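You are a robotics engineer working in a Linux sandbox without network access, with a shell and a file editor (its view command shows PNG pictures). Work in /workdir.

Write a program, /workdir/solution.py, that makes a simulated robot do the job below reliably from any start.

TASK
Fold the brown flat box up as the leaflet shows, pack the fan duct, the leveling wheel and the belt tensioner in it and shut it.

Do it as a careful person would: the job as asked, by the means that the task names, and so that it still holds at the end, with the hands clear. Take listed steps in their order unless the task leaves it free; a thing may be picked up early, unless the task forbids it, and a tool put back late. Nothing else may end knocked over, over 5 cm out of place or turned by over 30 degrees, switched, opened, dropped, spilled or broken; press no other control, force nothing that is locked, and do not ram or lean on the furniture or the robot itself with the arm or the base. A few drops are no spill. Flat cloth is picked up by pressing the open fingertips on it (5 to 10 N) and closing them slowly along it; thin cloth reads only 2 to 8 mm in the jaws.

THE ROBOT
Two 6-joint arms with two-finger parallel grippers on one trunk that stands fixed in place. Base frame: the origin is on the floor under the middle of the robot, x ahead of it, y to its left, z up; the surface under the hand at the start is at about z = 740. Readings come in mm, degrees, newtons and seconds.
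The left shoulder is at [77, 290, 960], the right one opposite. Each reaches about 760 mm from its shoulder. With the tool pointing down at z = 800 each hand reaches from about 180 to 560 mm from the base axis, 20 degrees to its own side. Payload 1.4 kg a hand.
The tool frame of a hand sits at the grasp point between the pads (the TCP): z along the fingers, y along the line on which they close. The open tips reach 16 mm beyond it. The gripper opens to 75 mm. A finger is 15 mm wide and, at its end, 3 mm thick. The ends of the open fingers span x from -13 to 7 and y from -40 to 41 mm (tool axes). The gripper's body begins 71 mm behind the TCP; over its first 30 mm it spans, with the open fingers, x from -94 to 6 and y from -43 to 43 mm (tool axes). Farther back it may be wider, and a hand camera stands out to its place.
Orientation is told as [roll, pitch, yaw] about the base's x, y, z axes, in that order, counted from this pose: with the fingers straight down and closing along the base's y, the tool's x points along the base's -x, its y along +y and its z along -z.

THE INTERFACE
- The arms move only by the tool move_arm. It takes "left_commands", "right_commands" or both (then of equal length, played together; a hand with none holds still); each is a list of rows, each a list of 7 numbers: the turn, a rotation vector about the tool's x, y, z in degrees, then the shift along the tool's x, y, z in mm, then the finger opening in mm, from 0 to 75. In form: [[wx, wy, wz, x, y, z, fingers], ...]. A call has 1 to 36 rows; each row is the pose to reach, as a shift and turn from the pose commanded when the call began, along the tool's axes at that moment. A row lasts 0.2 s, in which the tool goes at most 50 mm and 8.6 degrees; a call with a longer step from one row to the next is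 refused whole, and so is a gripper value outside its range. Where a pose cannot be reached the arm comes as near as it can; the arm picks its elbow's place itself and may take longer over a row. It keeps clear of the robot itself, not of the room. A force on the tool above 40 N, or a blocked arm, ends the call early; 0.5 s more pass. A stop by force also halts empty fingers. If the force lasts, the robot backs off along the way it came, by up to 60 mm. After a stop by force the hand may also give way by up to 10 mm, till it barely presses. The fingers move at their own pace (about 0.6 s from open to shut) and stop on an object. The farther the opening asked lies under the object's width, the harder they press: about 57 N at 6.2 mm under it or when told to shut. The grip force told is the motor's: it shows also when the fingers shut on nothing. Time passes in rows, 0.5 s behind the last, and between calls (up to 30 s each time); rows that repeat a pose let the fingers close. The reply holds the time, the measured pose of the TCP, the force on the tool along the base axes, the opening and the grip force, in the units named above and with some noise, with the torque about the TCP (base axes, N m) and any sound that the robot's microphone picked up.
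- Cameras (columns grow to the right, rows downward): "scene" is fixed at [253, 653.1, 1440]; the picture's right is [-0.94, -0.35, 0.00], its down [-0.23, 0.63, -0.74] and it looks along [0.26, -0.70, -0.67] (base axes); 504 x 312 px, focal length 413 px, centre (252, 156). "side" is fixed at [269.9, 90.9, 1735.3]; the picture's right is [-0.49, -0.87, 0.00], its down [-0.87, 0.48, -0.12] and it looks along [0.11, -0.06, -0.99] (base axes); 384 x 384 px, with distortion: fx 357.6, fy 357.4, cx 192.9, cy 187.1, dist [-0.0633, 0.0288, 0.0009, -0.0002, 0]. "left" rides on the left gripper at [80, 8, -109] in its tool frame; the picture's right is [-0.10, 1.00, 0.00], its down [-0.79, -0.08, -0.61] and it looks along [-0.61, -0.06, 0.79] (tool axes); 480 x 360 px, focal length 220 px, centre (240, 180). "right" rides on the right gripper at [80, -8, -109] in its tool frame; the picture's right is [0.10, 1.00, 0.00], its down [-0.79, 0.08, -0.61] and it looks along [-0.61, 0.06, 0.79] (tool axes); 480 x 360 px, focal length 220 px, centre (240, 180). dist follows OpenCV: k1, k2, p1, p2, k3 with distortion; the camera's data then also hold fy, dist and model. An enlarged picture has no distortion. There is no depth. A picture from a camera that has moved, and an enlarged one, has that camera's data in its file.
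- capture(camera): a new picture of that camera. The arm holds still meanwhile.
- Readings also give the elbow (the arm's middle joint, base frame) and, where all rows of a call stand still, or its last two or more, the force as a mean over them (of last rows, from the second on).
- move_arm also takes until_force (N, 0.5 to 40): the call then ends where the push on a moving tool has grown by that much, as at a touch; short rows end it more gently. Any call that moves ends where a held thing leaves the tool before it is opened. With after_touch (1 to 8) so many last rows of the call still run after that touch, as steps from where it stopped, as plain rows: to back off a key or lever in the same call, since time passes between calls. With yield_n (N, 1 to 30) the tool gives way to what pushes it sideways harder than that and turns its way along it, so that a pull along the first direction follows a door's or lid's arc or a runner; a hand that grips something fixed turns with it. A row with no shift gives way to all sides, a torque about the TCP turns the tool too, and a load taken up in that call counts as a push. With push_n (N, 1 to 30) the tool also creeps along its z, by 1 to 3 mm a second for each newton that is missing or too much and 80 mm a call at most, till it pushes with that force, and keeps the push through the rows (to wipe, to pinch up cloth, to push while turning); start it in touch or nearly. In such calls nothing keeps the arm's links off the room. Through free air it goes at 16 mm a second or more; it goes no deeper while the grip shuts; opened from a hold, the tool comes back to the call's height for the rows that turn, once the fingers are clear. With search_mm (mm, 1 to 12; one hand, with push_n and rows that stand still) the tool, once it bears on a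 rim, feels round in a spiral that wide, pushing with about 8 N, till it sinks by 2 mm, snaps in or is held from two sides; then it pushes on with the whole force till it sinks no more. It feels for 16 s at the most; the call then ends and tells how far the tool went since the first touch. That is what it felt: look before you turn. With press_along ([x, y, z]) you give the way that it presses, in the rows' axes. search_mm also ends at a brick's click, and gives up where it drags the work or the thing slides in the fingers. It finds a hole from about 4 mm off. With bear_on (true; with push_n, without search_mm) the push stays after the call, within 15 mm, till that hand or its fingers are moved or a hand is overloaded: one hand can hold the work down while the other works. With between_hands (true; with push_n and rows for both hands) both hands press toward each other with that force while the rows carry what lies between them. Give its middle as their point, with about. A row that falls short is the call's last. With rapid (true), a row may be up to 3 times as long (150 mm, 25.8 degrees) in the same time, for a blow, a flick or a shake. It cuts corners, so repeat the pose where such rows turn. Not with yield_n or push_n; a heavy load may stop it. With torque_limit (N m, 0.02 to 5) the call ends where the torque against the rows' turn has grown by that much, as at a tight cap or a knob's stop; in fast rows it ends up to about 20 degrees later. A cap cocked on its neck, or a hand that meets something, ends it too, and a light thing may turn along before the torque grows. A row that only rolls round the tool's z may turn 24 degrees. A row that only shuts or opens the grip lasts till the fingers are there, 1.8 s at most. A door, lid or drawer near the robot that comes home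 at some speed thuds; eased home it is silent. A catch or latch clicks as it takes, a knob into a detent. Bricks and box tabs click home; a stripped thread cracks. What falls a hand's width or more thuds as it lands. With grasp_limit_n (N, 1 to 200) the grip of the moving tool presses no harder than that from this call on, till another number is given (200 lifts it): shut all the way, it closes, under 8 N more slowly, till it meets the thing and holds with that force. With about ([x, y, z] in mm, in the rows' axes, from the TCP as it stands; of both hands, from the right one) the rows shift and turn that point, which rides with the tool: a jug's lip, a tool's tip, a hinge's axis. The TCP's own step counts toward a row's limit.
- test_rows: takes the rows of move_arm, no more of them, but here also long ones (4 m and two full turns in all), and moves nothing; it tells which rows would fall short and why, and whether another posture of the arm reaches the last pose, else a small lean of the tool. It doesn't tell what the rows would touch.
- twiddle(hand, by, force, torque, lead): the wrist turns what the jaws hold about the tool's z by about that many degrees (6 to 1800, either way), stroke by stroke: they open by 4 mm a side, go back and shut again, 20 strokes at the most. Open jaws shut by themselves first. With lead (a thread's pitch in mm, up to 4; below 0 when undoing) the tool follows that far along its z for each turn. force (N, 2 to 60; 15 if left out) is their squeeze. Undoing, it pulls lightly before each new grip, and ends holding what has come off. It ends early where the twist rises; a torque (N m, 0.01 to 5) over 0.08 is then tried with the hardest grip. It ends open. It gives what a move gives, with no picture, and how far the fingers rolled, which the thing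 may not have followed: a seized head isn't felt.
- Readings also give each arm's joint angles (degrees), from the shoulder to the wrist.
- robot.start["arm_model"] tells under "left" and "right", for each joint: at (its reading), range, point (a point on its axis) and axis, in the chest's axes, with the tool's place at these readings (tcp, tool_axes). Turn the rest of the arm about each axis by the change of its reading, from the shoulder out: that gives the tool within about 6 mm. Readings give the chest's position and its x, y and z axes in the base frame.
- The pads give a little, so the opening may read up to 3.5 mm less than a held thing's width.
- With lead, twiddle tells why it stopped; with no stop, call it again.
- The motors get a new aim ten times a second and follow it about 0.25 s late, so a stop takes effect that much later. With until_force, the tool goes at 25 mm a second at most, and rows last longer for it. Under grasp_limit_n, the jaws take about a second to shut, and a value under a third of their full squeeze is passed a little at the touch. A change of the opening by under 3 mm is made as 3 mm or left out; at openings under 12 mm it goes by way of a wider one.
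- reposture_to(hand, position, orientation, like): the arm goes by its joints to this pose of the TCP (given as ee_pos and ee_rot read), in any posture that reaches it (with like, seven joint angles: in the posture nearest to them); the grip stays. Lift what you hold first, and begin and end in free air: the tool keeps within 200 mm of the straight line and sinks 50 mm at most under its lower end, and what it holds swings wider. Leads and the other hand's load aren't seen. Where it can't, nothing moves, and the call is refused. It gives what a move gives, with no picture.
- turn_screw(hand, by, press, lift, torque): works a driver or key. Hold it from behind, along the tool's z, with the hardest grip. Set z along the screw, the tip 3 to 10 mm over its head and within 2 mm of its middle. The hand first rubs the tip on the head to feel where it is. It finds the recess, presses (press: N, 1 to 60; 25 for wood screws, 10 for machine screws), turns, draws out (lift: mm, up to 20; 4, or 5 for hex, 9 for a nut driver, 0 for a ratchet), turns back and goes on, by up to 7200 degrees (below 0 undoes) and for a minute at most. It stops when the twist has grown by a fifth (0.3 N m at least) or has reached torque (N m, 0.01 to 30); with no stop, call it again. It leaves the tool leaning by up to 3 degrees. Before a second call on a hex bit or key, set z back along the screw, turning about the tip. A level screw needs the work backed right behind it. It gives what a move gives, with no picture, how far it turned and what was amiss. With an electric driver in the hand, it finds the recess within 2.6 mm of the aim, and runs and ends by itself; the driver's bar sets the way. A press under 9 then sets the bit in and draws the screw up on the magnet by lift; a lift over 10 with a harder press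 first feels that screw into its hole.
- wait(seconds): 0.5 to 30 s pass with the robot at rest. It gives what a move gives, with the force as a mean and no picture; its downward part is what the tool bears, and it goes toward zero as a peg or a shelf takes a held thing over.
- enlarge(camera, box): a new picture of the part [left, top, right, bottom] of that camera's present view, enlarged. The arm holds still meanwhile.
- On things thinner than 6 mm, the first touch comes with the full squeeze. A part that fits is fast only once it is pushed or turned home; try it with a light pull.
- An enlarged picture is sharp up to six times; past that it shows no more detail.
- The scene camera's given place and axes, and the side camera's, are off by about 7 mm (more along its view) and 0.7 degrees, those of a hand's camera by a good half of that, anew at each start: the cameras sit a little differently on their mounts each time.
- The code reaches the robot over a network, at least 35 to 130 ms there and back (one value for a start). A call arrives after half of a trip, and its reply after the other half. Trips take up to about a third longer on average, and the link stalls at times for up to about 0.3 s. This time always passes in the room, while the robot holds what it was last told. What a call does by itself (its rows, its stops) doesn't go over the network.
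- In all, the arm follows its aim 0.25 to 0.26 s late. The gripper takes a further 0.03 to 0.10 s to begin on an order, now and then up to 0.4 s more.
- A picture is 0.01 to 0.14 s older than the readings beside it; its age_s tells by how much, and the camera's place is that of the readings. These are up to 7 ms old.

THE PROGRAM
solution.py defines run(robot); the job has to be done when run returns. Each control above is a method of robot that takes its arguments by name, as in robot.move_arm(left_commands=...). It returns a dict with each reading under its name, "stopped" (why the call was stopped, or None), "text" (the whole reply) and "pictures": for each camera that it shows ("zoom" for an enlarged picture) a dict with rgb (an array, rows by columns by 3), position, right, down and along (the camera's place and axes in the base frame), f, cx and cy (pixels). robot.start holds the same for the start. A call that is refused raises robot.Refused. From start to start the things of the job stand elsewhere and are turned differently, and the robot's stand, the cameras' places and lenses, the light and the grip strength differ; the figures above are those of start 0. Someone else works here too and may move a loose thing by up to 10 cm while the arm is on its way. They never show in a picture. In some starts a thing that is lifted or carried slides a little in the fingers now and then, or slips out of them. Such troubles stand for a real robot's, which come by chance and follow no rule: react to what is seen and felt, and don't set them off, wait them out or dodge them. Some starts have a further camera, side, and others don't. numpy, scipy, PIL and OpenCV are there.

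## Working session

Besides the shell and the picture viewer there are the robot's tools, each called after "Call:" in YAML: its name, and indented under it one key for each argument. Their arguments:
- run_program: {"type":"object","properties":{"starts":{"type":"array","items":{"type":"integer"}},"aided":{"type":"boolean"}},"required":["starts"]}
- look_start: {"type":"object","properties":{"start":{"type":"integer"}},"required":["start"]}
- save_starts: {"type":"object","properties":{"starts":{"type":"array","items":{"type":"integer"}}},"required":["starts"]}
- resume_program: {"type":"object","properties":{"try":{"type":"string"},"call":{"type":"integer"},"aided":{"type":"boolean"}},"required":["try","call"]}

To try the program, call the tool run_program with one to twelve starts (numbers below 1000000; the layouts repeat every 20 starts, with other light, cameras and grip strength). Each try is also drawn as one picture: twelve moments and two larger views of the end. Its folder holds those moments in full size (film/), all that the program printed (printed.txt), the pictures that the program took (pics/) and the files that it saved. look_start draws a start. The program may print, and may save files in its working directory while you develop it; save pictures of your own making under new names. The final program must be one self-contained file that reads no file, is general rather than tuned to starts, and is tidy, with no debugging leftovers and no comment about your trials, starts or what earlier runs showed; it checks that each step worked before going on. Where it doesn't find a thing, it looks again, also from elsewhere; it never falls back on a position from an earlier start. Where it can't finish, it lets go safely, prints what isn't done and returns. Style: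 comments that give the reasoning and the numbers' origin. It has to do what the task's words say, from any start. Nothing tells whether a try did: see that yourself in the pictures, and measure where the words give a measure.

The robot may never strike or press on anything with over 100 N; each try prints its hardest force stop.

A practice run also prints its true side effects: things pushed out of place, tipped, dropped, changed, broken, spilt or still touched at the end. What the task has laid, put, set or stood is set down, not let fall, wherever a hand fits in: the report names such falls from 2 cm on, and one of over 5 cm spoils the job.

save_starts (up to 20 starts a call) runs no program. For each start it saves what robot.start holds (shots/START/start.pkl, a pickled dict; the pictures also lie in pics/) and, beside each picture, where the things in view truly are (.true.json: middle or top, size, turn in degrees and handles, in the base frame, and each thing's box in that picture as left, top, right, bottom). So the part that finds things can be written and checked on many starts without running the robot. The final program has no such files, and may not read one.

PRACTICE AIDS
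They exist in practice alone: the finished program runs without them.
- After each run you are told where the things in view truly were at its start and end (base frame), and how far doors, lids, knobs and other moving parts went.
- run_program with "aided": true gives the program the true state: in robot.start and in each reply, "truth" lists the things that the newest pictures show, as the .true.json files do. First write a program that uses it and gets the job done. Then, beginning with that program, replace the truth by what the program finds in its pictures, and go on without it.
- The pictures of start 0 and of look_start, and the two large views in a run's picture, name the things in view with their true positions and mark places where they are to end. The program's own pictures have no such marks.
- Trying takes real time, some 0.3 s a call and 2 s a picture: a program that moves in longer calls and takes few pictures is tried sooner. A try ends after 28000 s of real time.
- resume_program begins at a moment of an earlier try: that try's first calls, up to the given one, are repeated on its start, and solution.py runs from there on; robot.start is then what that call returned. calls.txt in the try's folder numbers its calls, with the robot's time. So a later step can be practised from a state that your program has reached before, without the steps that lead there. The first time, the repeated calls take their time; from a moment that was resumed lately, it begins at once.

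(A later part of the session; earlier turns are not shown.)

```bash
cd /workdir; cat src/c_box.py src/d_eyes.py
```

```text
# ---------------------------------------------------------------- the box
# Box frame: origin on the table under the middle of the bottom, x toward the lid, z up.
# The outlines (mm) were measured in close pictures of the flat blank.

CARD = 3.0
SCOOP = 7.0         # height of a fingertip that slips under a raised edge; any lower, it may jam on the table


def both_halves(half):
    return half + [(x, -y) for x, y in half[::-1]]


def blank():
    """name: (parent, point on the crease, direction from the crease to the free edge, outline)."""
    panels = {
        'bottom': (None, (0, 0), (1, 0), both_halves([(-66.5, 81.5), (66.5, 81.5)])),
        'front wall': ('bottom', (-66.5, 0), (-1, 0), both_halves([(-109.7, 83), (-66.5, 83)])),
        'wall top': ('front wall', (-109.7, 0), (-1, 0), both_halves([(-116.2, 79), (-109.7, 79)])),
        'inner wall': ('wall top', (-116.2, 0), (-1, 0), both_halves(
            [(-158, 28), (-160.5, 28), (-160.5, 61), (-158, 61), (-158, 77), (-116.2, 79)])),
        'back wall': ('bottom', (66.5, 0), (1, 0), both_halves([(66.5, 81.5), (110, 81.5)])),
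        'lid': ('back wall', (110, 0), (1, 0), both_halves([(110, 77), (233, 77)])),
        'lid flap': ('lid', (233, 0), (1, 0), both_halves([(233, 71.5), (268, 60)])),
    }
    for hand, s in zip(HANDS, (1, -1)):
        def mirrored(*points):
            return [(x, s * y) for x, y in points][::s]
        side = hand + ' side'
        panels[side] = ('bottom', (0, s * 81.5), (0, s), mirrored((-63, 81.5), (-63, 125), (63.3, 125), (63.3, 81.5)))
        panels[hand + ' front ear'] = (side, (-63, s * 104), (-1, 0), mirrored(
            (-119.5, 85), (-119.5, 113), (-101.5, 123), (-63, 123), (-63, 85)))
        panels[hand + ' back ear'] = (side, (63.3, s * 104), (1, 0), mirrored(
            (63.3, 85), (63.3, 123), (95, 123), (114, 112), (114, 85)))
        panels[hand + ' lid wing'] = ('lid', (171.5, s * 77), (0, s), mirrored(
            (117, 77), (124, 92), (138, 104), (156, 111.5), (213.5, 111.5), (226, 77)))
    return panels


PANELS = blank()
CREASES = [name for name in PANELS if name != 'bottom']


def crease_frame(name):
    """In the flat blank: origin on the crease, x toward the free edge, z out of the inner face."""
    _, point, out, _ = PANELS[name]
    return pose([*point, CARD / 2], frame(Z, [*out, 0]))


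CREASE_FRAME = {name: crease_frame(name) for name in PANELS}


def folded(angles):
    """For each panel, the motion from its place in the flat blank to its place at these angles."""
    motion = {'bottom': np.eye(4)}
    for name in CREASES:
        C = CREASE_FRAME[name]
        motion[name] = motion[PANELS[name][0]] @ C @ pose(R=turn(-Y * angles.get(name, 0.0))) @ inv(C)
    return motion


def panel_frame(name, angles):
    """The crease frame of a panel, carried along to where the panel stands at these angles."""
    return folded(angles)[name] @ CREASE_FRAME[name]




def bending(crease, angles, panel, r, off, moment):
    """A point r along a panel and off behind it, and the force there that gives the crease this moment (N mm)."""
    point = apply(panel_frame(panel, angles), [r, 0, -off])
    C = panel_frame(crease, angles)
    axis, radius = -C[:3, 1], point - C[:3, 3]
    radius -= axis * (radius @ axis)
    return point, moment * np.cross(axis, radius) / (radius @ radius)


def bearing(crease, angles, panel, edge, r, R, moment):
    """Tip, axes and force of a finger that bends a crease from behind a panel, with its tip r along the panel.

    A finger that stands steeper than the panel bears on the panel's edge instead of with its tip.
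    """
    P = panel_frame(panel, angles)
    out, _, inward = -R[:, 2] @ P[:3, :3]
    slope = np.clip(inward / max(out, 0.1) + 0.17, 0, 1)        # 0.17 is the finger's own taper
    force = bending(crease, angles, panel, np.interp(slope, [0, 0.2], [r, edge]), 0, moment)[1]
    force -= P[:3, 0] * np.linalg.norm(force) * slope * 0.6
    tip = apply(P, [r, 0, -4 - (edge - r) * slope])
    tip[2] = max(tip[2], SCOOP)
    return tip, R, force


# ---------------------------------------------------------------- seeing the box

SLOTS = [[(-63.5, y), (-58.5, y), (-58.5, y + 35), (-63.5, y + 35)] for y in (27, -62)]
BROWN = 0.45            # log(red/blue) of the card, over that of the table, under any light


def solid(points):
    """The planes (outward normal, offset) of the convex body round these points."""
    return np.unique(ConvexHull(points).equations.round(6), axis=0)


def block(x, y, z):
    return [(a, b, c) for a in x for b in y for c in z]


def hand_solids(gap, margin):
    """Fingers, body, camera and wrist in the tool frame, grown by a margin."""
    fingers = [block((-5, 7), (s * gap / 2, s * (gap / 2 + 3)), (TIP,))
               + block((-50, 7), (s * gap / 2, s * (gap / 2 + 9)), (-14,))
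               + block((-95, 7), (s * gap / 2, s * (gap / 2 + 28)), (-58, -72)) for s in (1, -1)]
    rest = [block((-95, 7), (-52, 52), (-66, -135)), block((0, 100), (-30, 30), (-89, -135)),
            block((-86, -2), (-42, 42), (-135, -290))]
    return [solid(part) - [0, 0, 0, margin] for part in fingers + rest]


def moved(planes, T):
    return planes @ inv(T)


def cast(eye, rays, solids):
    """For each ray and solid, how far along the ray it is met (inf where it is missed)."""
    planes = np.vstack(solids)
    firsts = np.cumsum([0] + [len(s) for s in solids[:-1]])
    slope = rays @ planes[:, :3].T + 1e-9
    t = -(planes[:, :3] @ eye + planes[:, 3]) / slope
    enter = np.maximum.reduceat(np.where(slope < 0, t, 0), firsts, axis=1)
    leave = np.minimum.reduceat(np.where(slope > 0, t, np.inf), firsts, axis=1)
    return np.where(enter < leave, enter, np.inf)


def rim_points():
    """Rows of (panel, x, y, outward x, outward y) every 5 mm along all outlines of the blank."""
    rows = []
    outlines = [(k, PANELS[name][3], 1) for k, name in enumerate(PANELS)] + [(0, slot, -1) for slot in SLOTS]
    for k, outline, outward in outlines:
        corners = np.array(outline, float)
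        outward *= np.sign(cv2.contourArea(np.float32(corners), True))
        for a, b in zip(corners, np.roll(corners, -1, 0)):
            n = int(round(np.linalg.norm(b - a) / 5 - 0.2))
            along = unit(b - a)
            rows += [(k, *(a + (b - a) * (i + 0.5) / n), outward * along[1], -outward * along[0]) for i in range(n)]
    return np.array(rows)


RIM = rim_points()
RIM_PANEL = RIM[:, 0].astype(int)
SOLIDS = [solid([(x, y, z) for x, y in PANELS[name][3] for z in (0, CARD)]) for name in PANELS]


def rim_at(angles, inset=0):
    """The rim points, so many mm in from the edges, in the box frame."""
    motions = np.array(list(folded(angles).values()))[RIM_PANEL]
    return (motions[:, :3, :2] @ (RIM[:, 1:3] - inset * RIM[:, 3:])[..., None])[..., 0] + motions[:, :3, 3]


def hangs_on(name, crease):
    return name is not None and (name == crease or hangs_on(PANELS[name][0], crease))


HANGS = np.array([[hangs_on(name, crease) for crease in CREASES] for name in PANELS])


def camera_pose(data):
    return pose(data['position'], frame(data['along'], data['right']))


def table_colour(data):
    """The table's log colour. It fills most of a first picture, and no large thing there is richer in blue."""
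    pixels = np.log(cv2.blur(data['rgb'], (5, 5)).reshape(-1, 3) + 6.0)
    return np.median(pixels[pixels[:, 2] > np.percentile(pixels[:, 2], 70)], axis=0)


class Picture:
    """A hand camera's picture in log colours over the table's, and how the hands stood when it was taken."""

    def __init__(self, data, hand, hands, mount, white):
        self.hand, self.rgb = hand, data['rgb']
        self.f, self.centre = data['f'], np.array([data['cx'], data['cy']]) - 0.5
        self.readings = {h: (camera_pose(data) @ inv(mount) if h == hand else hands.read(h),
                             hands.arm[h].sway(hands.joints(h))) for h in HANDS}
        self.level = np.log(cv2.GaussianBlur(np.float32(self.rgb), (0, 0), 0.6) + 6) - np.float32(white)
        self.light = self.level[..., 1]
        self.brown = self.level[..., 0] - self.level[..., 2]
        hue, self.saturation, _ = cv2.split(cv2.cvtColor(cv2.GaussianBlur(np.exp(self.level), (0, 0), 0.7), cv2.COLOR_RGB2HSV))
        self.hue = (hue + 60) % 360 - 60
        self.solids = {h: hand_solids(hands.gap(h), 3 if h == hand else 12) for h in HANDS}
        del self.solids[hand][3:]       # a camera sees neither itself nor its wrist

    def project(self, camera, points):
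        p = apply(inv(camera), points)
        return self.centre + self.f * p[..., :2] / np.maximum(p[..., 2:], 1), p[..., 2]

    def rays(self, camera, pixels):
        """Directions through the pixels, of unit length along the camera's axis."""
        return np.c_[(pixels - self.centre) / self.f, np.ones(len(pixels))] @ camera[:3, :3].T

    def ground(self, camera, pixels, height):
        """The points at this height over the table that the pixels show."""
        rays = self.rays(camera, pixels)
        return camera[:3, 3] + rays * (TABLE + height - camera[2, 3]) / np.minimum(rays[:, 2:], -0.01)

    def holds(self, pixels, margin):
        return ((pixels > margin) & (pixels < np.array(self.light.shape[::-1]) - 1 - margin)).all(-1)


def steps_along(image, pixels, normals, reach):
    """By how much the image falls, from 2 pixels before to 2 pixels after, at each half pixel of each normal."""
    way = np.arange(-reach, reach + 0.25, 0.5)[None, :, None] * normals[:, None]
    profiles = sum(cv2.remap(image, np.float32((pixels + aside * normals[:, ::-1] * [1, -1])[:, None] + way), None,
                             cv2.INTER_LINEAR, borderMode=cv2.BORDER_REPLICATE) for aside in (-2, 0, 2))
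    kernel = np.float32([[1, 1, 1, 1, 0, -1, -1, -1, -1]]) / 12
    return cv2.filter2D(profiles, -1, kernel, borderType=cv2.BORDER_REPLICATE)


def edge_offsets(picture, pixels, normals, outline, reach):
    """How far along each normal the nearest fitting edge lies (inf: none within reach).

    The card's outline is a fall in brown; an edge in front of more card is only a change of light.
    """
    if not len(pixels):
        return np.zeros(0)
    brown = steps_along(picture.brown, pixels, normals, reach + 3) / (0.4 * BROWN)
    light = np.abs(steps_along(picture.light, pixels, normals, reach + 3)) / 0.15
    strength = np.where(outline[:, None], brown, light)
    before, here, after = strength[:, 5:-7], strength[:, 6:-6], strength[:, 7:-5]
    places = np.arange(-reach, reach + 0.25, 0.5) + (after - before) / np.maximum(2 * here - before - after, 1e-6) / 4
    places[(here < 1) | (here < before) | (here <= after)] = np.inf
    return places[np.arange(len(places)), np.abs(places).argmin(1)]


def renewed(belief, indices, values, doubts):
    """A belief (state, covariance) in which these entries start afresh."""
    state, spread = belief[0].copy(), belief[1].copy()
    state[indices] = values
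    spread[indices] = spread[:, indices] = 0
    spread[indices, indices] = np.square(doubts)
    return state, spread


Fit = namedtuple('Fit', 'score found share surprise belief flaws')


class Eyes:
    """A Kalman filter on the card's edges in the hand cameras' pictures.

    Its state is the box's place (x, y, yaw), the angle of each crease, and for each hand the errors by which
    it truly lies off its readings (see Arm.sway). So a look also tells how to put a finger where it is meant.
    """
    BOX = np.arange(3)
    ANGLE = {name: 3 + k for k, name in enumerate(CREASES)}
    ERROR = {h: 3 + len(CREASES) + 15 * i + np.arange(15) for i, h in enumerate(HANDS)}

    def __init__(self, robot, hands):
        self.robot, self.hands = robot, hands
        self.state = np.zeros(self.ERROR['right'][-1] + 1)
        self.spread = np.diag(np.r_[[0.3] * (3 + len(CREASES)), [1, 1, 1.5, 4, 3, 3, 10, 8, 5, *[0.5] * 6] * 2] ** 2)
        self.locked, self.pictures = set(), []
        first = robot.start['pictures']
        self.white = {h: table_colour(first[h]) for h in HANDS}
        self.given_mount = {h: inv(hands.read(h)) @ camera_pose(first[h]) for h in HANDS}
        self.mount = dict(self.given_mount)
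        for h in HANDS:
            # Where the hands start, their errors all but cancel at the TCP (to some 4 mm).
            own, shift = np.ix_(self.ERROR[h], self.ERROR[h]), hands.arm[h].sway(hands.joints(h))[:3]
            self.spread[own] = np.linalg.inv(np.linalg.inv(self.spread[own]) + shift.T @ shift / 4 ** 2)

    def box(self):
        return on_table(*self.state[self.BOX])

    def angles(self):
        return {name: self.state[k] for name, k in self.ANGLE.items()}

    def expect(self, indices, values, doubts):
        self.state, self.spread = renewed((self.state, self.spread), indices, values, doubts)

    def lock(self, angles):
        """These creases keep these angles from now on."""
        self.expect([self.ANGLE[name] for name in angles], list(angles.values()), 1)
        self.locked = set(angles)

    def true(self, hand, reading, state):
        T, sway = reading
        error = sway @ state[self.ERROR[hand]]
        return pose(T[:3, 3] + error[:3], turn(error[3:]) @ T[:3, :3])

    def tool(self, hand):
        """Where the tool truly is."""
        return self.true(hand, (self.hands.read(hand), self.hands.arm[hand].sway(self.hands.joints(hand))), self.state)

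    def reading_for(self, hand, T):
        """What the arm must read for the tool to be truly at T."""
        arm, reading = self.hands.arm[hand], T
        for _ in range(2):
            error = arm.sway(arm.posture(reading)) @ self.state[self.ERROR[hand]]
            reading = pose(T[:3, 3] - error[:3], turn(-error[3:]) @ T[:3, :3])
        return reading

    def camera(self, picture, state):
        return self.true(picture.hand, picture.readings[picture.hand], state) @ self.mount[picture.hand]

    def hands_in(self, picture, state):
        return [moved(s, self.true(h, picture.readings[h], state)) for h in HANDS for s in picture.solids[h]]

    def snap(self, *hands):
        self.pictures = [Picture(self.robot.capture(camera=h)['pictures'][h], h, self.hands, self.given_mount[h],
                                 self.white[h]) for h in hands]
        return self.pictures

    def calibrate(self, pictures):
        """Shift a camera on its mount so that the wide open fingertips lie where it shows them.

        This needs a bright background, so each pixel is the brightest of several views. Tells whether it had one.
        """
        picture, green = pictures[0], np.max([p.rgb[..., 1] for p in pictures], axis=0)
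        mount, tips, seen = self.given_mount[picture.hand], np.array([[6, s * 39.4, 15.5] for s in (1, -1)]), []
        for left, top in np.int32(picture.project(mount, tips)[0]) - 25:
            window = cv2.resize(green[top:top + 50, left:left + 50], None, fx=4, fy=4, interpolation=cv2.INTER_CUBIC)
            dark = window < np.mean(np.percentile(window, (3, 60)))
            labels = cv2.connectedComponents(np.uint8(dark))[1]
            rows, columns = np.nonzero(labels == np.argmax(np.bincount(labels[-1], dark[-1])))
            if np.ptp(columns[rows < rows.min() + 20]) > 44:        # 5 pixels from its end a finger is 8 wide
                return False
            seen.append([left + (columns[rows < rows.min() + 8].mean() + 0.5) / 4 - 0.5, top + rows.min() / 4 - 0.5])

        def misfit(shift):
            return np.r_[(picture.project(pose(shift) @ mount, tips)[0] - seen).ravel(), shift / 8]
        found = least_squares(misfit, np.zeros(3))
        if found.cost < 5:
            self.mount[picture.hand] = pose(found.x) @ mount
        return found.cost < 5

    def edges(self, picture, state):
        """The card's edges that the picture should show.

        Gives their pixels and normals, whether they are outline, and how each entry of the state shifts them.
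        """
        box, camera = on_table(*state[self.BOX]), self.camera(picture, state)
        motions = np.array([box @ M for M in folded({name: state[k] for name, k in self.ANGLE.items()}).values()])
        M = motions[RIM_PANEL]
        middle = (M[:, :3, :2] @ RIM[:, 1:3, None])[..., 0] + M[:, :3, 3] + M[:, :3, 2] * CARD / 2
        pixels, depth = picture.project(camera, middle)
        keep = picture.holds(pixels, 5) & (depth > 30)
        rim, panel, M, middle = RIM[keep], RIM_PANEL[keep], M[keep], middle[keep]
        outward = (M[:, :3, :2] @ rim[:, 3:, None])[..., 0]
        # The plane through the eye and the edge; its normal points off the card.
        across = np.cross(middle - camera[:3, 3], np.cross(M[:, :3, 2], outward))
        across *= np.sign(np.sum(across * outward, 1, keepdims=True) + 1e-9)
        across /= np.linalg.norm(across @ camera[:3, :2], axis=1, keepdims=True)
        normals = across @ camera[:3, :2]
        # Of the card's two faces, the one that stands out farther makes the edge.
        points = middle + M[:, :3, 2] * CARD / 2 * np.sign(np.sum(across * M[:, :3, 2], 1, keepdims=True))
        pixels, depth = picture.project(camera, points)
        card = [moved(s, T) for s, T in zip(SOLIDS, motions)]
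        met = cast(camera[:3, 3], picture.rays(camera, pixels + 2.5 * normals), card + self.hands_in(picture, state))
        met[np.arange(len(panel)), panel] = np.inf
        behind = met[:, :len(card)].min(1) - depth
        keep = np.isinf(met[:, len(card):]).all(1) & (behind > 10)
        panel, points, across = panel[keep], points[keep], across[keep] * picture.f / depth[keep, None]

        def twist(T):
            return np.radians(np.cross(points - T[:3, 3], across))
        slopes = np.zeros((len(points), len(state)))
        slopes[:, self.BOX] = np.c_[across[:, :2], twist(box)[:, 2]]
        for k, name in enumerate(CREASES):
            C = motions[k + 1] @ CREASE_FRAME[name]
            slopes[:, self.ANGLE[name]] = HANGS[panel, k] * (twist(C) @ -C[:3, 1])
        reading = picture.readings[picture.hand]
        slopes[:, self.ERROR[picture.hand]] = -np.c_[across, twist(self.true(picture.hand, reading, state))] @ reading[1]
        return pixels[keep], normals[keep], np.isinf(behind[keep]), slopes

    def fit(self, pictures, belief):
        """Gauss-Newton steps from a belief, with a narrowing search (pixels) for the edges."""
        state, prior = belief[0], np.linalg.inv(belief[1])
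        for reach in (30, 24, 18, 12, 8, 6, 4, 3, 3):
            weight, pull, hits, kinds = prior.copy(), prior @ (belief[0] - state), [], []
            for picture in pictures:
                pixels, normals, outline, slopes = self.edges(picture, state)
                off = np.minimum(edge_offsets(picture, pixels, normals, outline, reach), 999)
                # Inner edges are easily mistaken for one another, so they count little and only at the end.
                w = np.where(outline, 1, 0.25 * (reach <= 4)) / (1 + (2.5 * off / reach) ** 2) ** 2 / (3 + reach ** 2 / 10)
                weight += (slopes.T * w) @ slopes
                pull += slopes.T @ (w * off)
                hits, kinds = np.r_[hits, np.abs(off) < 2], np.r_[kinds, outline]
            state = state + np.linalg.solve(weight, pull)
        surprise = (state - belief[0]) @ prior @ (state - belief[0])
        score = np.sum(np.where(kinds, 2 * hits - 1, 0.75 * hits - 0.25)) - surprise / 4
        flaws = np.sum(np.where(hits, -0.3, np.where(kinds, 1, 0.4))) + surprise / 2
        return Fit(score, hits @ kinds, hits @ kinds / max(kinds.sum(), 1), surprise, (state, np.linalg.inv(weight)), flaws)

    def best_fit(self, pictures, belief, cases):
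        """The fit of the case with the fewest flaws. The first case is the likeliest, so it has a start of five."""
        fits = [self.fit(pictures, renewed(belief, [self.ANGLE[name] for name in case], list(case.values()), 8))
                for case in cases]
        return min(fits, key=lambda fit: fit.flaws - 5 * (fit is fits[0]))

    def search(self, pictures, angles, mm, deg):
        """The places within mm and deg of the last where most card falls on brown and least on the table."""
        spots = rim_at(angles, 8)[::6]
        steps = np.arange(-mm, mm + 1, 12)
        grid = np.array([(*(self.state[:2] + [a, b]), TABLE) for a in steps for b in steps])
        yaws = self.state[2] + np.arange(-deg, deg, 6)
        votes = np.zeros((len(yaws), len(grid)))
        for picture in pictures:
            card = (picture.brown > BROWN / 2) & (picture.light > -1.2)
            ballot = np.pad(np.where(card, 1, np.where(picture.light > -0.5, -3, 0)), 1)
            camera = self.camera(picture, self.state)
            for k, yaw in enumerate(yaws):
                pixels = picture.project(camera, grid[:, None] + spots @ rot(Z, yaw).T)[0] + 1.5
                column, row = np.clip(pixels, 0, np.array(ballot.shape[::-1]) - 1).astype(int).transpose(2, 0, 1)
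                votes[k] += ballot[row, column].sum(1)
        places = []
        for _ in range(4):
            k, i = np.unravel_index(votes.argmax(), votes.shape)
            places.append([*grid[i, :2], yaws[k]])
            alike = np.abs((yaws - yaws[k] + 180) % 360 - 180) < deg / 4, np.linalg.norm(grid - grid[i], axis=1) < mm / 3
            votes[np.ix_(*alike)] = -np.inf
        return places

    def look(self, hands, cases=({},), slack=1.0, stray=(132, 48)):
        """Take pictures and bring the state up to date; tells whether they show the box.

        cases are the angles that the creases just worked on may have, the likeliest first. slack is how far
        (mm) the box may have slid under the hands, and stray how far (mm, degrees) it is sought if it is gone.
        """
        pictures = self.snap(*hands)
        drift = np.zeros(len(self.state))
        drift[self.BOX] = slack, slack, slack / 2.5
        for name, k in self.ANGLE.items():
            drift[k] = 0 if name in self.locked else 0.2 + 0.015 * abs(self.state[k])     # folded card creeps
        for h in hands:
            # The errors at the tool come of play and load, and half of them are new at each pose.
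            passing = self.ERROR[h][9:]
            self.state[passing] /= 2
            self.spread[passing] /= 2
            self.spread[:, passing] /= 2
            drift[passing] = np.repeat([2.2, 0.45], 3) * (1 + np.linalg.norm(self.hands.last[h + '_force']) / 15)
        self.spread += np.diag(drift ** 2)
        belief = self.state, self.spread
        best = self.best_fit(pictures, belief, cases)
        if best.share < 0.75 or best.found < 25 or best.surprise > 40:
            places = [self.state[self.BOX]] + self.search(pictures, {**self.angles(), **cases[0]}, *stray)
            others = [self.best_fit(pictures, renewed(belief, self.BOX, place, [15, 15, 6]), cases) for place in places]
            other = max(others, key=lambda fit: fit.score)
            best = other if other.score > best.score + 5 else best
        if best.share < 0.6 or best.found < 25:
            return False
        self.state, self.spread = best.belief
        return True
```

```bash
cd /workdir; cat src/e_parts.py src/f_worker.py
```

```text
# ---------------------------------------------------------------- seeing the parts
# A part is told by its colour (red and blue are log colours over green), and placed by its shape: the corners,
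# in mm, of the convex body round it, measured in close pictures. It is gripped at `grip`, which is in that frame,
# and is set down in the box at `berth`: clear of the walls by 10 mm and more, where the lid's wings and flap go.

Part = namedtuple('Part', 'colour shape grip berth')
PARTS = {
    'fan duct': Part((160, 200, 0.14),
                     block((-21.5, 3.3), (-23.3, 23.3), (0, 19)) + block((21.5,), (-13, 13), (0, 19)),
                     (-8, 0), (24, 35, 0)),
    'leveling wheel': Part((-25, 14, 0.2),
                           [(*(22.5 * np.array(cos_sin(a))), z) for a in range(0, 360, 15) for z in (0, 18)],
                           (0, 0), (22, -33, -30)),
    'belt tensioner': Part((39, 62, 0.33),
                           block((-12, 12), (-27, 27), (0, 18)),
                           (0, 0), (-21, 0, 0)),
}
COMPASS = np.array([cos_sin(a) for a in range(0, 360, 15)])


def within_work(points):
    """Whether points lie on the part of the table that the arms work on."""
    return (points[..., 0] > 180) & (points[..., 0] < 720) & (np.abs(points[..., 1]) < 420)


def part_mask(picture, name):
    low, high, least = PARTS[name].colour
    mask = (picture.hue > low) & (picture.hue < high) & (picture.saturation > least) & (picture.light > -2.2)
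    return cv2.medianBlur(np.uint8(mask), 3)


def part_in(eyes, picture, name):
    """The pose of a part's underside, and whether all of it is in view; None if the picture does not show it."""
    part, camera = PARTS[name], eyes.camera(picture, eyes.state)
    mask = part_mask(picture, name)
    count, labels = cv2.connectedComponents(cv2.dilate(mask, np.ones((7, 7))))
    blobs = []
    for k in range(1, count):
        pixels = np.argwhere((labels == k) & (mask > 0))[:, ::-1]
        middle = picture.ground(camera, pixels.mean(0, keepdims=True), 15)[0]
        area = len(pixels) * (picture.project(camera, middle)[1] / picture.f) ** 2
        if within_work(middle) and 200 < area < 4000:       # mm2; the parts show 700 to 2300
            blobs.append((area, pixels, middle))
    if not blobs:
        return None
    _, pixels, middle = max(blobs, key=lambda blob: blob[0])
    # The shape is fitted to how far the blob reaches each way, but for the ways in which it may be cut off.
    reach = pixels @ COMPASS.T
    beyond = pixels[reach.argmax(0)] + 3 * COMPASS
    hidden = np.isfinite(cast(camera[:3, 3], picture.rays(camera, beyond), eyes.hands_in(picture, eyes.state))).any(1)
    free = picture.holds(beyond, 1) & ~hidden

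    def placed(v):
        return pose([*v[:2], TABLE + 3.5], rot(Z, v[2]))        # the tray's floor is 4 mm high, the card 3 mm

    def misfit(v):
        shown = picture.project(camera, apply(placed(v), part.shape))[0] @ COMPASS.T
        return np.r_[(shown.max(0) - reach.max(0))[free], (v[:2] - middle[:2]) / 20]
    fits = [least_squares(misfit, [*middle[:2], yaw], loss='soft_l1') for yaw in range(0, 360, 60)]
    return placed(min(fits, key=lambda fit: fit.cost).x), free.mean() > 0.85


def tray_in(eyes, picture, near):
    """Points (x, y) all over the dark tray round this place, as far as the picture shows it."""
    camera = eyes.camera(picture, eyes.state)
    rows, columns = np.mgrid[2:picture.light.shape[0]:4, 2:picture.light.shape[1]:4]
    pixels = np.c_[columns.ravel(), rows.ravel()]
    points = picture.ground(camera, pixels, 5)[:, :2]
    off = np.linalg.norm(points - near, axis=1)
    dark = (picture.light[rows, columns] < -0.48) & (picture.brown[rows, columns] < BROWN / 2)
    dark = dark.ravel() & (off < 200)
    dark &= np.isinf(cast(camera[:3, 3], picture.rays(camera, pixels), eyes.hands_in(picture, eyes.state))).all(1)
    dark = cv2.morphologyEx(np.uint8(dark).reshape(rows.shape), cv2.MORPH_OPEN, np.ones((3, 3)))
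    labels = cv2.connectedComponents(dark)[1].ravel()
    return points[np.isin(labels, labels[(off < 70) & (labels > 0)])]


# ---------------------------------------------------------------- working on the box

PARKS = {'left': pose([290, 420, 975], DOWN), 'right': pose([330, -170, 950], DOWN)}
NO_FORCE = (0, 0, 0)

# The room on the table (box frame) that the card and the fingers round it need while the box is flat, while its
# front lies flat, while that is folded over, and after that. The tray must stay outside it.
FLAT_ROOM = both_halves([(-162, 82), (-120, 127), (-20, 150), (40, 150), (215, 115), (270, 62)])
FRONT_ROOM = both_halves([(-174, 25), (-162, 82), (275, 115)])
WALL_ROOM = both_halves([(-112, 85), (275, 115)])
BOX_ROOM = both_halves([(-85, 95), (110, 95)])


class Worker:
    """Puts fingers where they are meant to be on the box, moves the box about, looks, and tries again."""

    def __init__(self, robot):
        self.hands = Hands(robot)
        self.eyes = Eyes(robot, self.hands)
        self.go, self.wait, self.angles = self.hands.go, self.hands.wait, self.eyes.angles
        self.cases = [{}]       # the angles that the step under way may leave behind
        self.held = None        # the left tool's pose on the box while it holds it by a wall
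        self.tray = self.first_tray = np.zeros((0, 2))
        self.places = {}        # where each part was last seen

    # ---- hands

    def at(self, hand, T, gap, force=NO_FORCE, box=None):
        """The row that truly brings the tool to the pose T of the box frame, where it pushes with this force."""
        box = self.eyes.box() if box is None else box
        return self.hands.arm[hand].pushing(self.eyes.reading_for(hand, box @ T), box[:3, :3] @ force), gap

    def aim(self, hand, tip, R, force=NO_FORCE, gap=0.0, finger=0):
        """Like at, for a fingertip: that on the tool's +y side (finger=1), the other (-1) or their middle (0)."""
        return self.at(hand, tip_at(tip - R[:, 1] * finger * gap / 2, R), gap, force)

    def tip(self, hand, finger=0):
        return apply(inv(self.eyes.box()) @ self.eyes.tool(hand), [0, finger * self.hands.gap(hand) / 2, TIP])

    def steer(self, hand, legs, gain, trim=NO_FORCE, **options):
        """Play legs of aims (tip, R, force, gap, finger); each makes up for a share of the last one's miss."""
        for leg in legs:
            self.go({hand: [self.aim(hand, np.add(tip, trim), *more) for tip, *more in leg]}, **options)
            trim = trim + gain * (leg[-1][0] - self.tip(hand, *leg[-1][4:]))
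            trim *= 25 / max(np.linalg.norm(trim), 25)
        return trim

    def holder(self, hand, spot, toward, lean, yaw):
        """Rows for a hand that holds the card down with its shut fingers: by height, press and sideways push."""
        def row(z, press=0.0, push=NO_FORCE):
            return self.aim(hand, [*spot, z], leaning(toward, lean, yaw), push - press * Z)
        return row

    @staticmethod
    def landing(row, press, z=CARD):
        """The way down to the height z, by row(z, press). The last of it is slow: 50 mm/s strikes with 40 N.

        The press grows only in touch, for in the air it would throw the soft arm off.
        """
        return [row(z + up) for up in (20, 15, 11, 7, 3.5, 0)] + [
            row(z, n) for n in (1.5, 3, 4.5, 6, 9, 13, 18) if n < press] + [row(z, press)]

    def travel(self, **goals):
        """Take hands to rows through the air, with their tips 45 mm over the parts and over any card near by."""
        rim = apply(self.eyes.box(), rim_at(self.angles()))

        def level(spot):
            off = np.maximum(np.linalg.norm(rim[:, :2] - spot, axis=1) - 110, 0)       # a hand is 110 mm in radius
            return max((rim[:, 2] - off).max(), TABLE + 30) + 45 + TIP
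        self.go({h: self.hands.way_to(h, goal, level) for h, goal in goals.items()}, mm=45, deg=8)
        for hand in goals:
            self.hands.anchor(hand)

    def park(self, hand):
        if any(apart(self.hands.command[hand][0], PARKS[hand]) > 10):
            self.travel(**{hand: (PARKS[hand], 75)})

    def let_go(self):
        """Open the fingers a little and draw them back along themselves."""
        self.held = None
        for hand in HANDS:
            T, gap = self.hands.read(hand), min(self.hands.gap(hand) + 20, 75)
            with suppress(Snag):
                self.go({hand: [(T, gap), (T, gap), (backed(T, 55), gap)]}, grasp_limit_n=200)

    # ---- eyes

    def look(self, hands=HANDS, slack=1.0):
        if not self.eyes.look(hands, self.cases, slack):
            raise Snag('the box is not where it was')
        self.cases = [{}]

    def approach(self, **aims):
        """Bring hands to the rows that their functions give, and look from there till they are truly there."""
        before = self.eyes.box()
        for _ in range(3):
            goals = {h: aim() for h, aim in aims.items()}
            self.travel(**goals)
            self.look(list(aims))
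            if any(apart(before, self.eyes.box()) > [30, 12]):
                raise Snag('the box has moved')
            if all(all(apart(goals[h][0], aim()[0]) < [9, 5]) for h, aim in aims.items()):
                break

    def find_box(self, stray=(168, 60)):
        """Look for the box from above where it last was, and then from elsewhere."""
        self.park('right')
        x, y = np.clip(self.eyes.box()[:2, 3], [320, 130], [420, 330])
        for dx, dy in ((-40, 0), (-40, 140), (50, -30), (-70, 60)):
            self.travel(left=(pose([x + dx, y + dy, 980], DOWN), 75))
            if self.eyes.look(HANDS, self.cases, 10, stray):
                self.cases = [{}]
                return
        raise Trouble('the box is nowhere to be seen')

    def find_part(self, name):
        """Look for a part in the last pictures, and then from several places along the table."""
        for spot in (None, (330, -170), (400, -60), (300, 20), (380, -300)):
            if spot:
                self.park('left')
                self.travel(right=(pose([*spot, 950], DOWN), 75))
                self.eyes.snap('right')
            for picture in self.eyes.pictures[::-1]:
                found = part_in(self.eyes, picture, name)
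                if found:
                    self.places[name] = found[0]
                    return
        raise Trouble(f'the {name} is nowhere to be seen')

    def survey(self):
        """Calibrate the cameras by the fingertips, and find the blank, the parts and their tray."""
        for hand in HANDS:
            views = self.eyes.snap(hand)
            for x, y in ((290, 260), (270, 350), (350, 420), (400, 260)):
                if self.eyes.calibrate(views):
                    break
                self.travel(**{hand: (pose([x, SIDE[hand] * y, 950], DOWN), 75)})
                views = views + self.eyes.snap(hand)
        self.eyes.expect(Eyes.BOX, [360, 130, 0], 1)        # the middle of the search, which spans the arms' reach
        self.find_box(stray=(252, 180))
        for name in PARTS:
            self.find_part(name)
        near = np.mean([T[:2, 3] for T in self.places.values()], axis=0)
        self.tray = self.first_tray = np.vstack([near, *(tray_in(self.eyes, p, near) for p in self.eyes.pictures)])

    # ---- moving the box

    def crowded(self, box, room, margin):
        planes = ConvexHull(room).equations
        tray = (self.tray - box[:2, 3]) @ box[:2, :2]
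        return ((tray @ planes[:, :2].T + planes[:, 2]).max(1) < margin).any()

    def cleared(self, place, room):
        """This place (x, y, yaw) for the box, moved to the left till the tray is 9 mm outside the room."""
        place = np.array(place, float)
        while self.crowded(on_table(*place), room, 9):
            place[1] += 3
        return place

    def way(self, places, room):
        """The box's places from where it is through these, in quarters, each clear of the tray."""
        way = [self.eyes.state[Eyes.BOX]]
        for place in places:
            way += [self.cleared(step, room) for step in np.linspace(way[-1], place, 5)[1:]]
        return way

    def slide(self, places, room):
        """Slide the box through these places with the left hand, which grips it."""
        way = self.way(places, room)
        try:
            self.go({'left': [self.at('left', self.held, 0, box=on_table(*step)) for step in way[1:]]}, mm=25, deg=6, rest=1)
        finally:
            box = self.eyes.tool('left') @ inv(self.held)
            self.eyes.expect(Eyes.BOX, [*box[:2, 3], way[-1][2] + yaw_of(inv(on_table(*way[-1])) @ box)], [10, 10, 4])

    def drag(self, place, room, press=13):
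        """Move the flat blank with a hand pressing on each side; one hand alone slips when it tries to turn it."""
        # On a turned blank the spot that is nearer to the stand shifts away from it. A bent side is spared.
        spots = {h: np.array([np.clip(s * self.eyes.state[2], 0, 40), s * (96 if self.angles()[h + ' side'] < 7 else 40), 0])
                 for h, s in SIDE.items()}

        def row(h, z, press=0.0, ahead=np.zeros(3), box=None, lead=0.0):
            """The card rubs on the table with about 0.45 of the press."""
            tip = apply(self.eyes.box() if box is None else box, spots[h] + z * Z) + lead * ahead
            return self.at(h, tip_at(tip, leaning(SIDE[h] * Y, 25)), 0, press * (0.45 * ahead - Z), np.eye(4))

        def pulling(h, before, box, lead=8.0):
            """A fingertip that drags trails its reading by 8 mm."""
            ahead = apply(box, spots[h]) - apply(before, spots[h])
            return row(h, CARD, press, ahead / max(np.linalg.norm(ahead), 3), box, lead)

        def lagging(h):
            ahead = apply(boxes[-1], spots[h]) - apply(boxes[-2], spots[h])
            miss = apply(boxes[-1], spots[h]) - apply(self.eyes.tool(h), TIP * Z)
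            return np.clip(8 + miss @ ahead / max(np.linalg.norm(ahead), 3), 0, 25)
        self.approach(**{h: partial(row, h, 70) for h in HANDS})
        self.go({h: self.landing(partial(row, h), press) for h in HANDS})
        way = self.way([place], room)
        boxes = [on_table(*step) for step in way]
        self.go({h: [pulling(h, *pair) for pair in zip(boxes, boxes[1:])] for h in HANDS}, mm=15, rest=1)
        self.go({h: [pulling(h, *boxes[-2:], 8 + lagging(h))] for h in HANDS}, mm=8, rest=1)      # for a rougher table
        self.eyes.expect(Eyes.BOX, way[-1], [10, 10, 5])
        self.go({h: [row(h, CARD, press), row(h, 8), row(h, 70)] for h in HANDS})
        self.look()

    def take(self, grip):
        """Grip a wall of the box with the left hand."""
        self.approach(left=lambda: self.at('left', backed(grip, 55), 40))
        self.go({'left': [self.at('left', grip, 40), self.at('left', grip, 0)]}, mm=25, rest=2)
        self.held = grip

    def release(self, slack=3.0):
        grip, self.held = self.held, None
        self.go({'left': [(self.hands.command['left'][0], 30)] * 2 + [self.at('left', backed(grip, 65), 30)]}, mm=25)
        self.look(['left'], slack)

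    def carry(self, place, room):
        """Move the box by a side wall, and keep hold of it.

        The wrist turns far enough for the left wall up to a yaw of about 100 degrees, and for the right one
        from 60 on. A box that turns its lid to the robot goes round by a wide way, so the lid clears the stand.
        """
        yaw = self.eyes.state[2]
        if self.held is None and max(yaw, place[2]) < 100:
            wall = panel_frame('left side', self.angles())
            self.take(tip_at(apply(wall, [24, 0, 0]), leaning(Y, 90 - self.angles()['left side'])))
        elif self.held is None:
            self.take(tip_at([-20, -81.5, 20], leaning(Y, 0, 180)))
        round_about = [np.array(via) for via in ((450, 230, 150), (450, 250, 200))
                       if min(yaw, place[2]) + 10 < via[2] < max(yaw, place[2]) - 10]
        self.slide(round_about[::1 if place[2] > yaw else -1] + [place], room)

    def clear_away(self):
        """Park the right hand, and see from there where the tray is now."""
        self.park('right')
        if self.eyes.state[2] < 150:        # turned farther, the raised lid casts a shadow that passes for tray
            self.tray = np.vstack([self.first_tray, tray_in(self.eyes, self.eyes.snap('right')[0], self.first_tray[0])])

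    def move_box(self, place, room):
        """See to it that the box lies free at about this place, where both hands reach what comes next."""
        for _ in range(4):
            box = self.eyes.box()
            there = all(apart(box, on_table(*self.cleared(place, room))) < [22, 9]) and box[0, 3] > place[0] - 12
            if there and self.held is None and not self.crowded(box, room, 0):
                return
            self.clear_away()
            if min(self.angles()[h + ' side'] for h in HANDS) < 55:
                self.drag(self.cleared(place, room), room)
            else:
                self.carry(self.cleared(place, room), room)
                self.release()
        raise Snag('the box does not get to its place')

    def achieve(self, what, done, step, *where):
        """Do a step, with the box where it needs it, till the pictures show that it has worked."""
        lost = False
        for _ in range(8):
            try:
                if lost:
                    self.let_go()
                    self.find_box()
                    lost = False
                if not done():
                    if where:
                        self.move_box(*where)
                    step()
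                if done():
                    return
                print(f'{what}: not yet')
            except Snag as snag:
                print(f'{what}: {snag}')
                lost = True
        raise Trouble(f'could not {what}')
```

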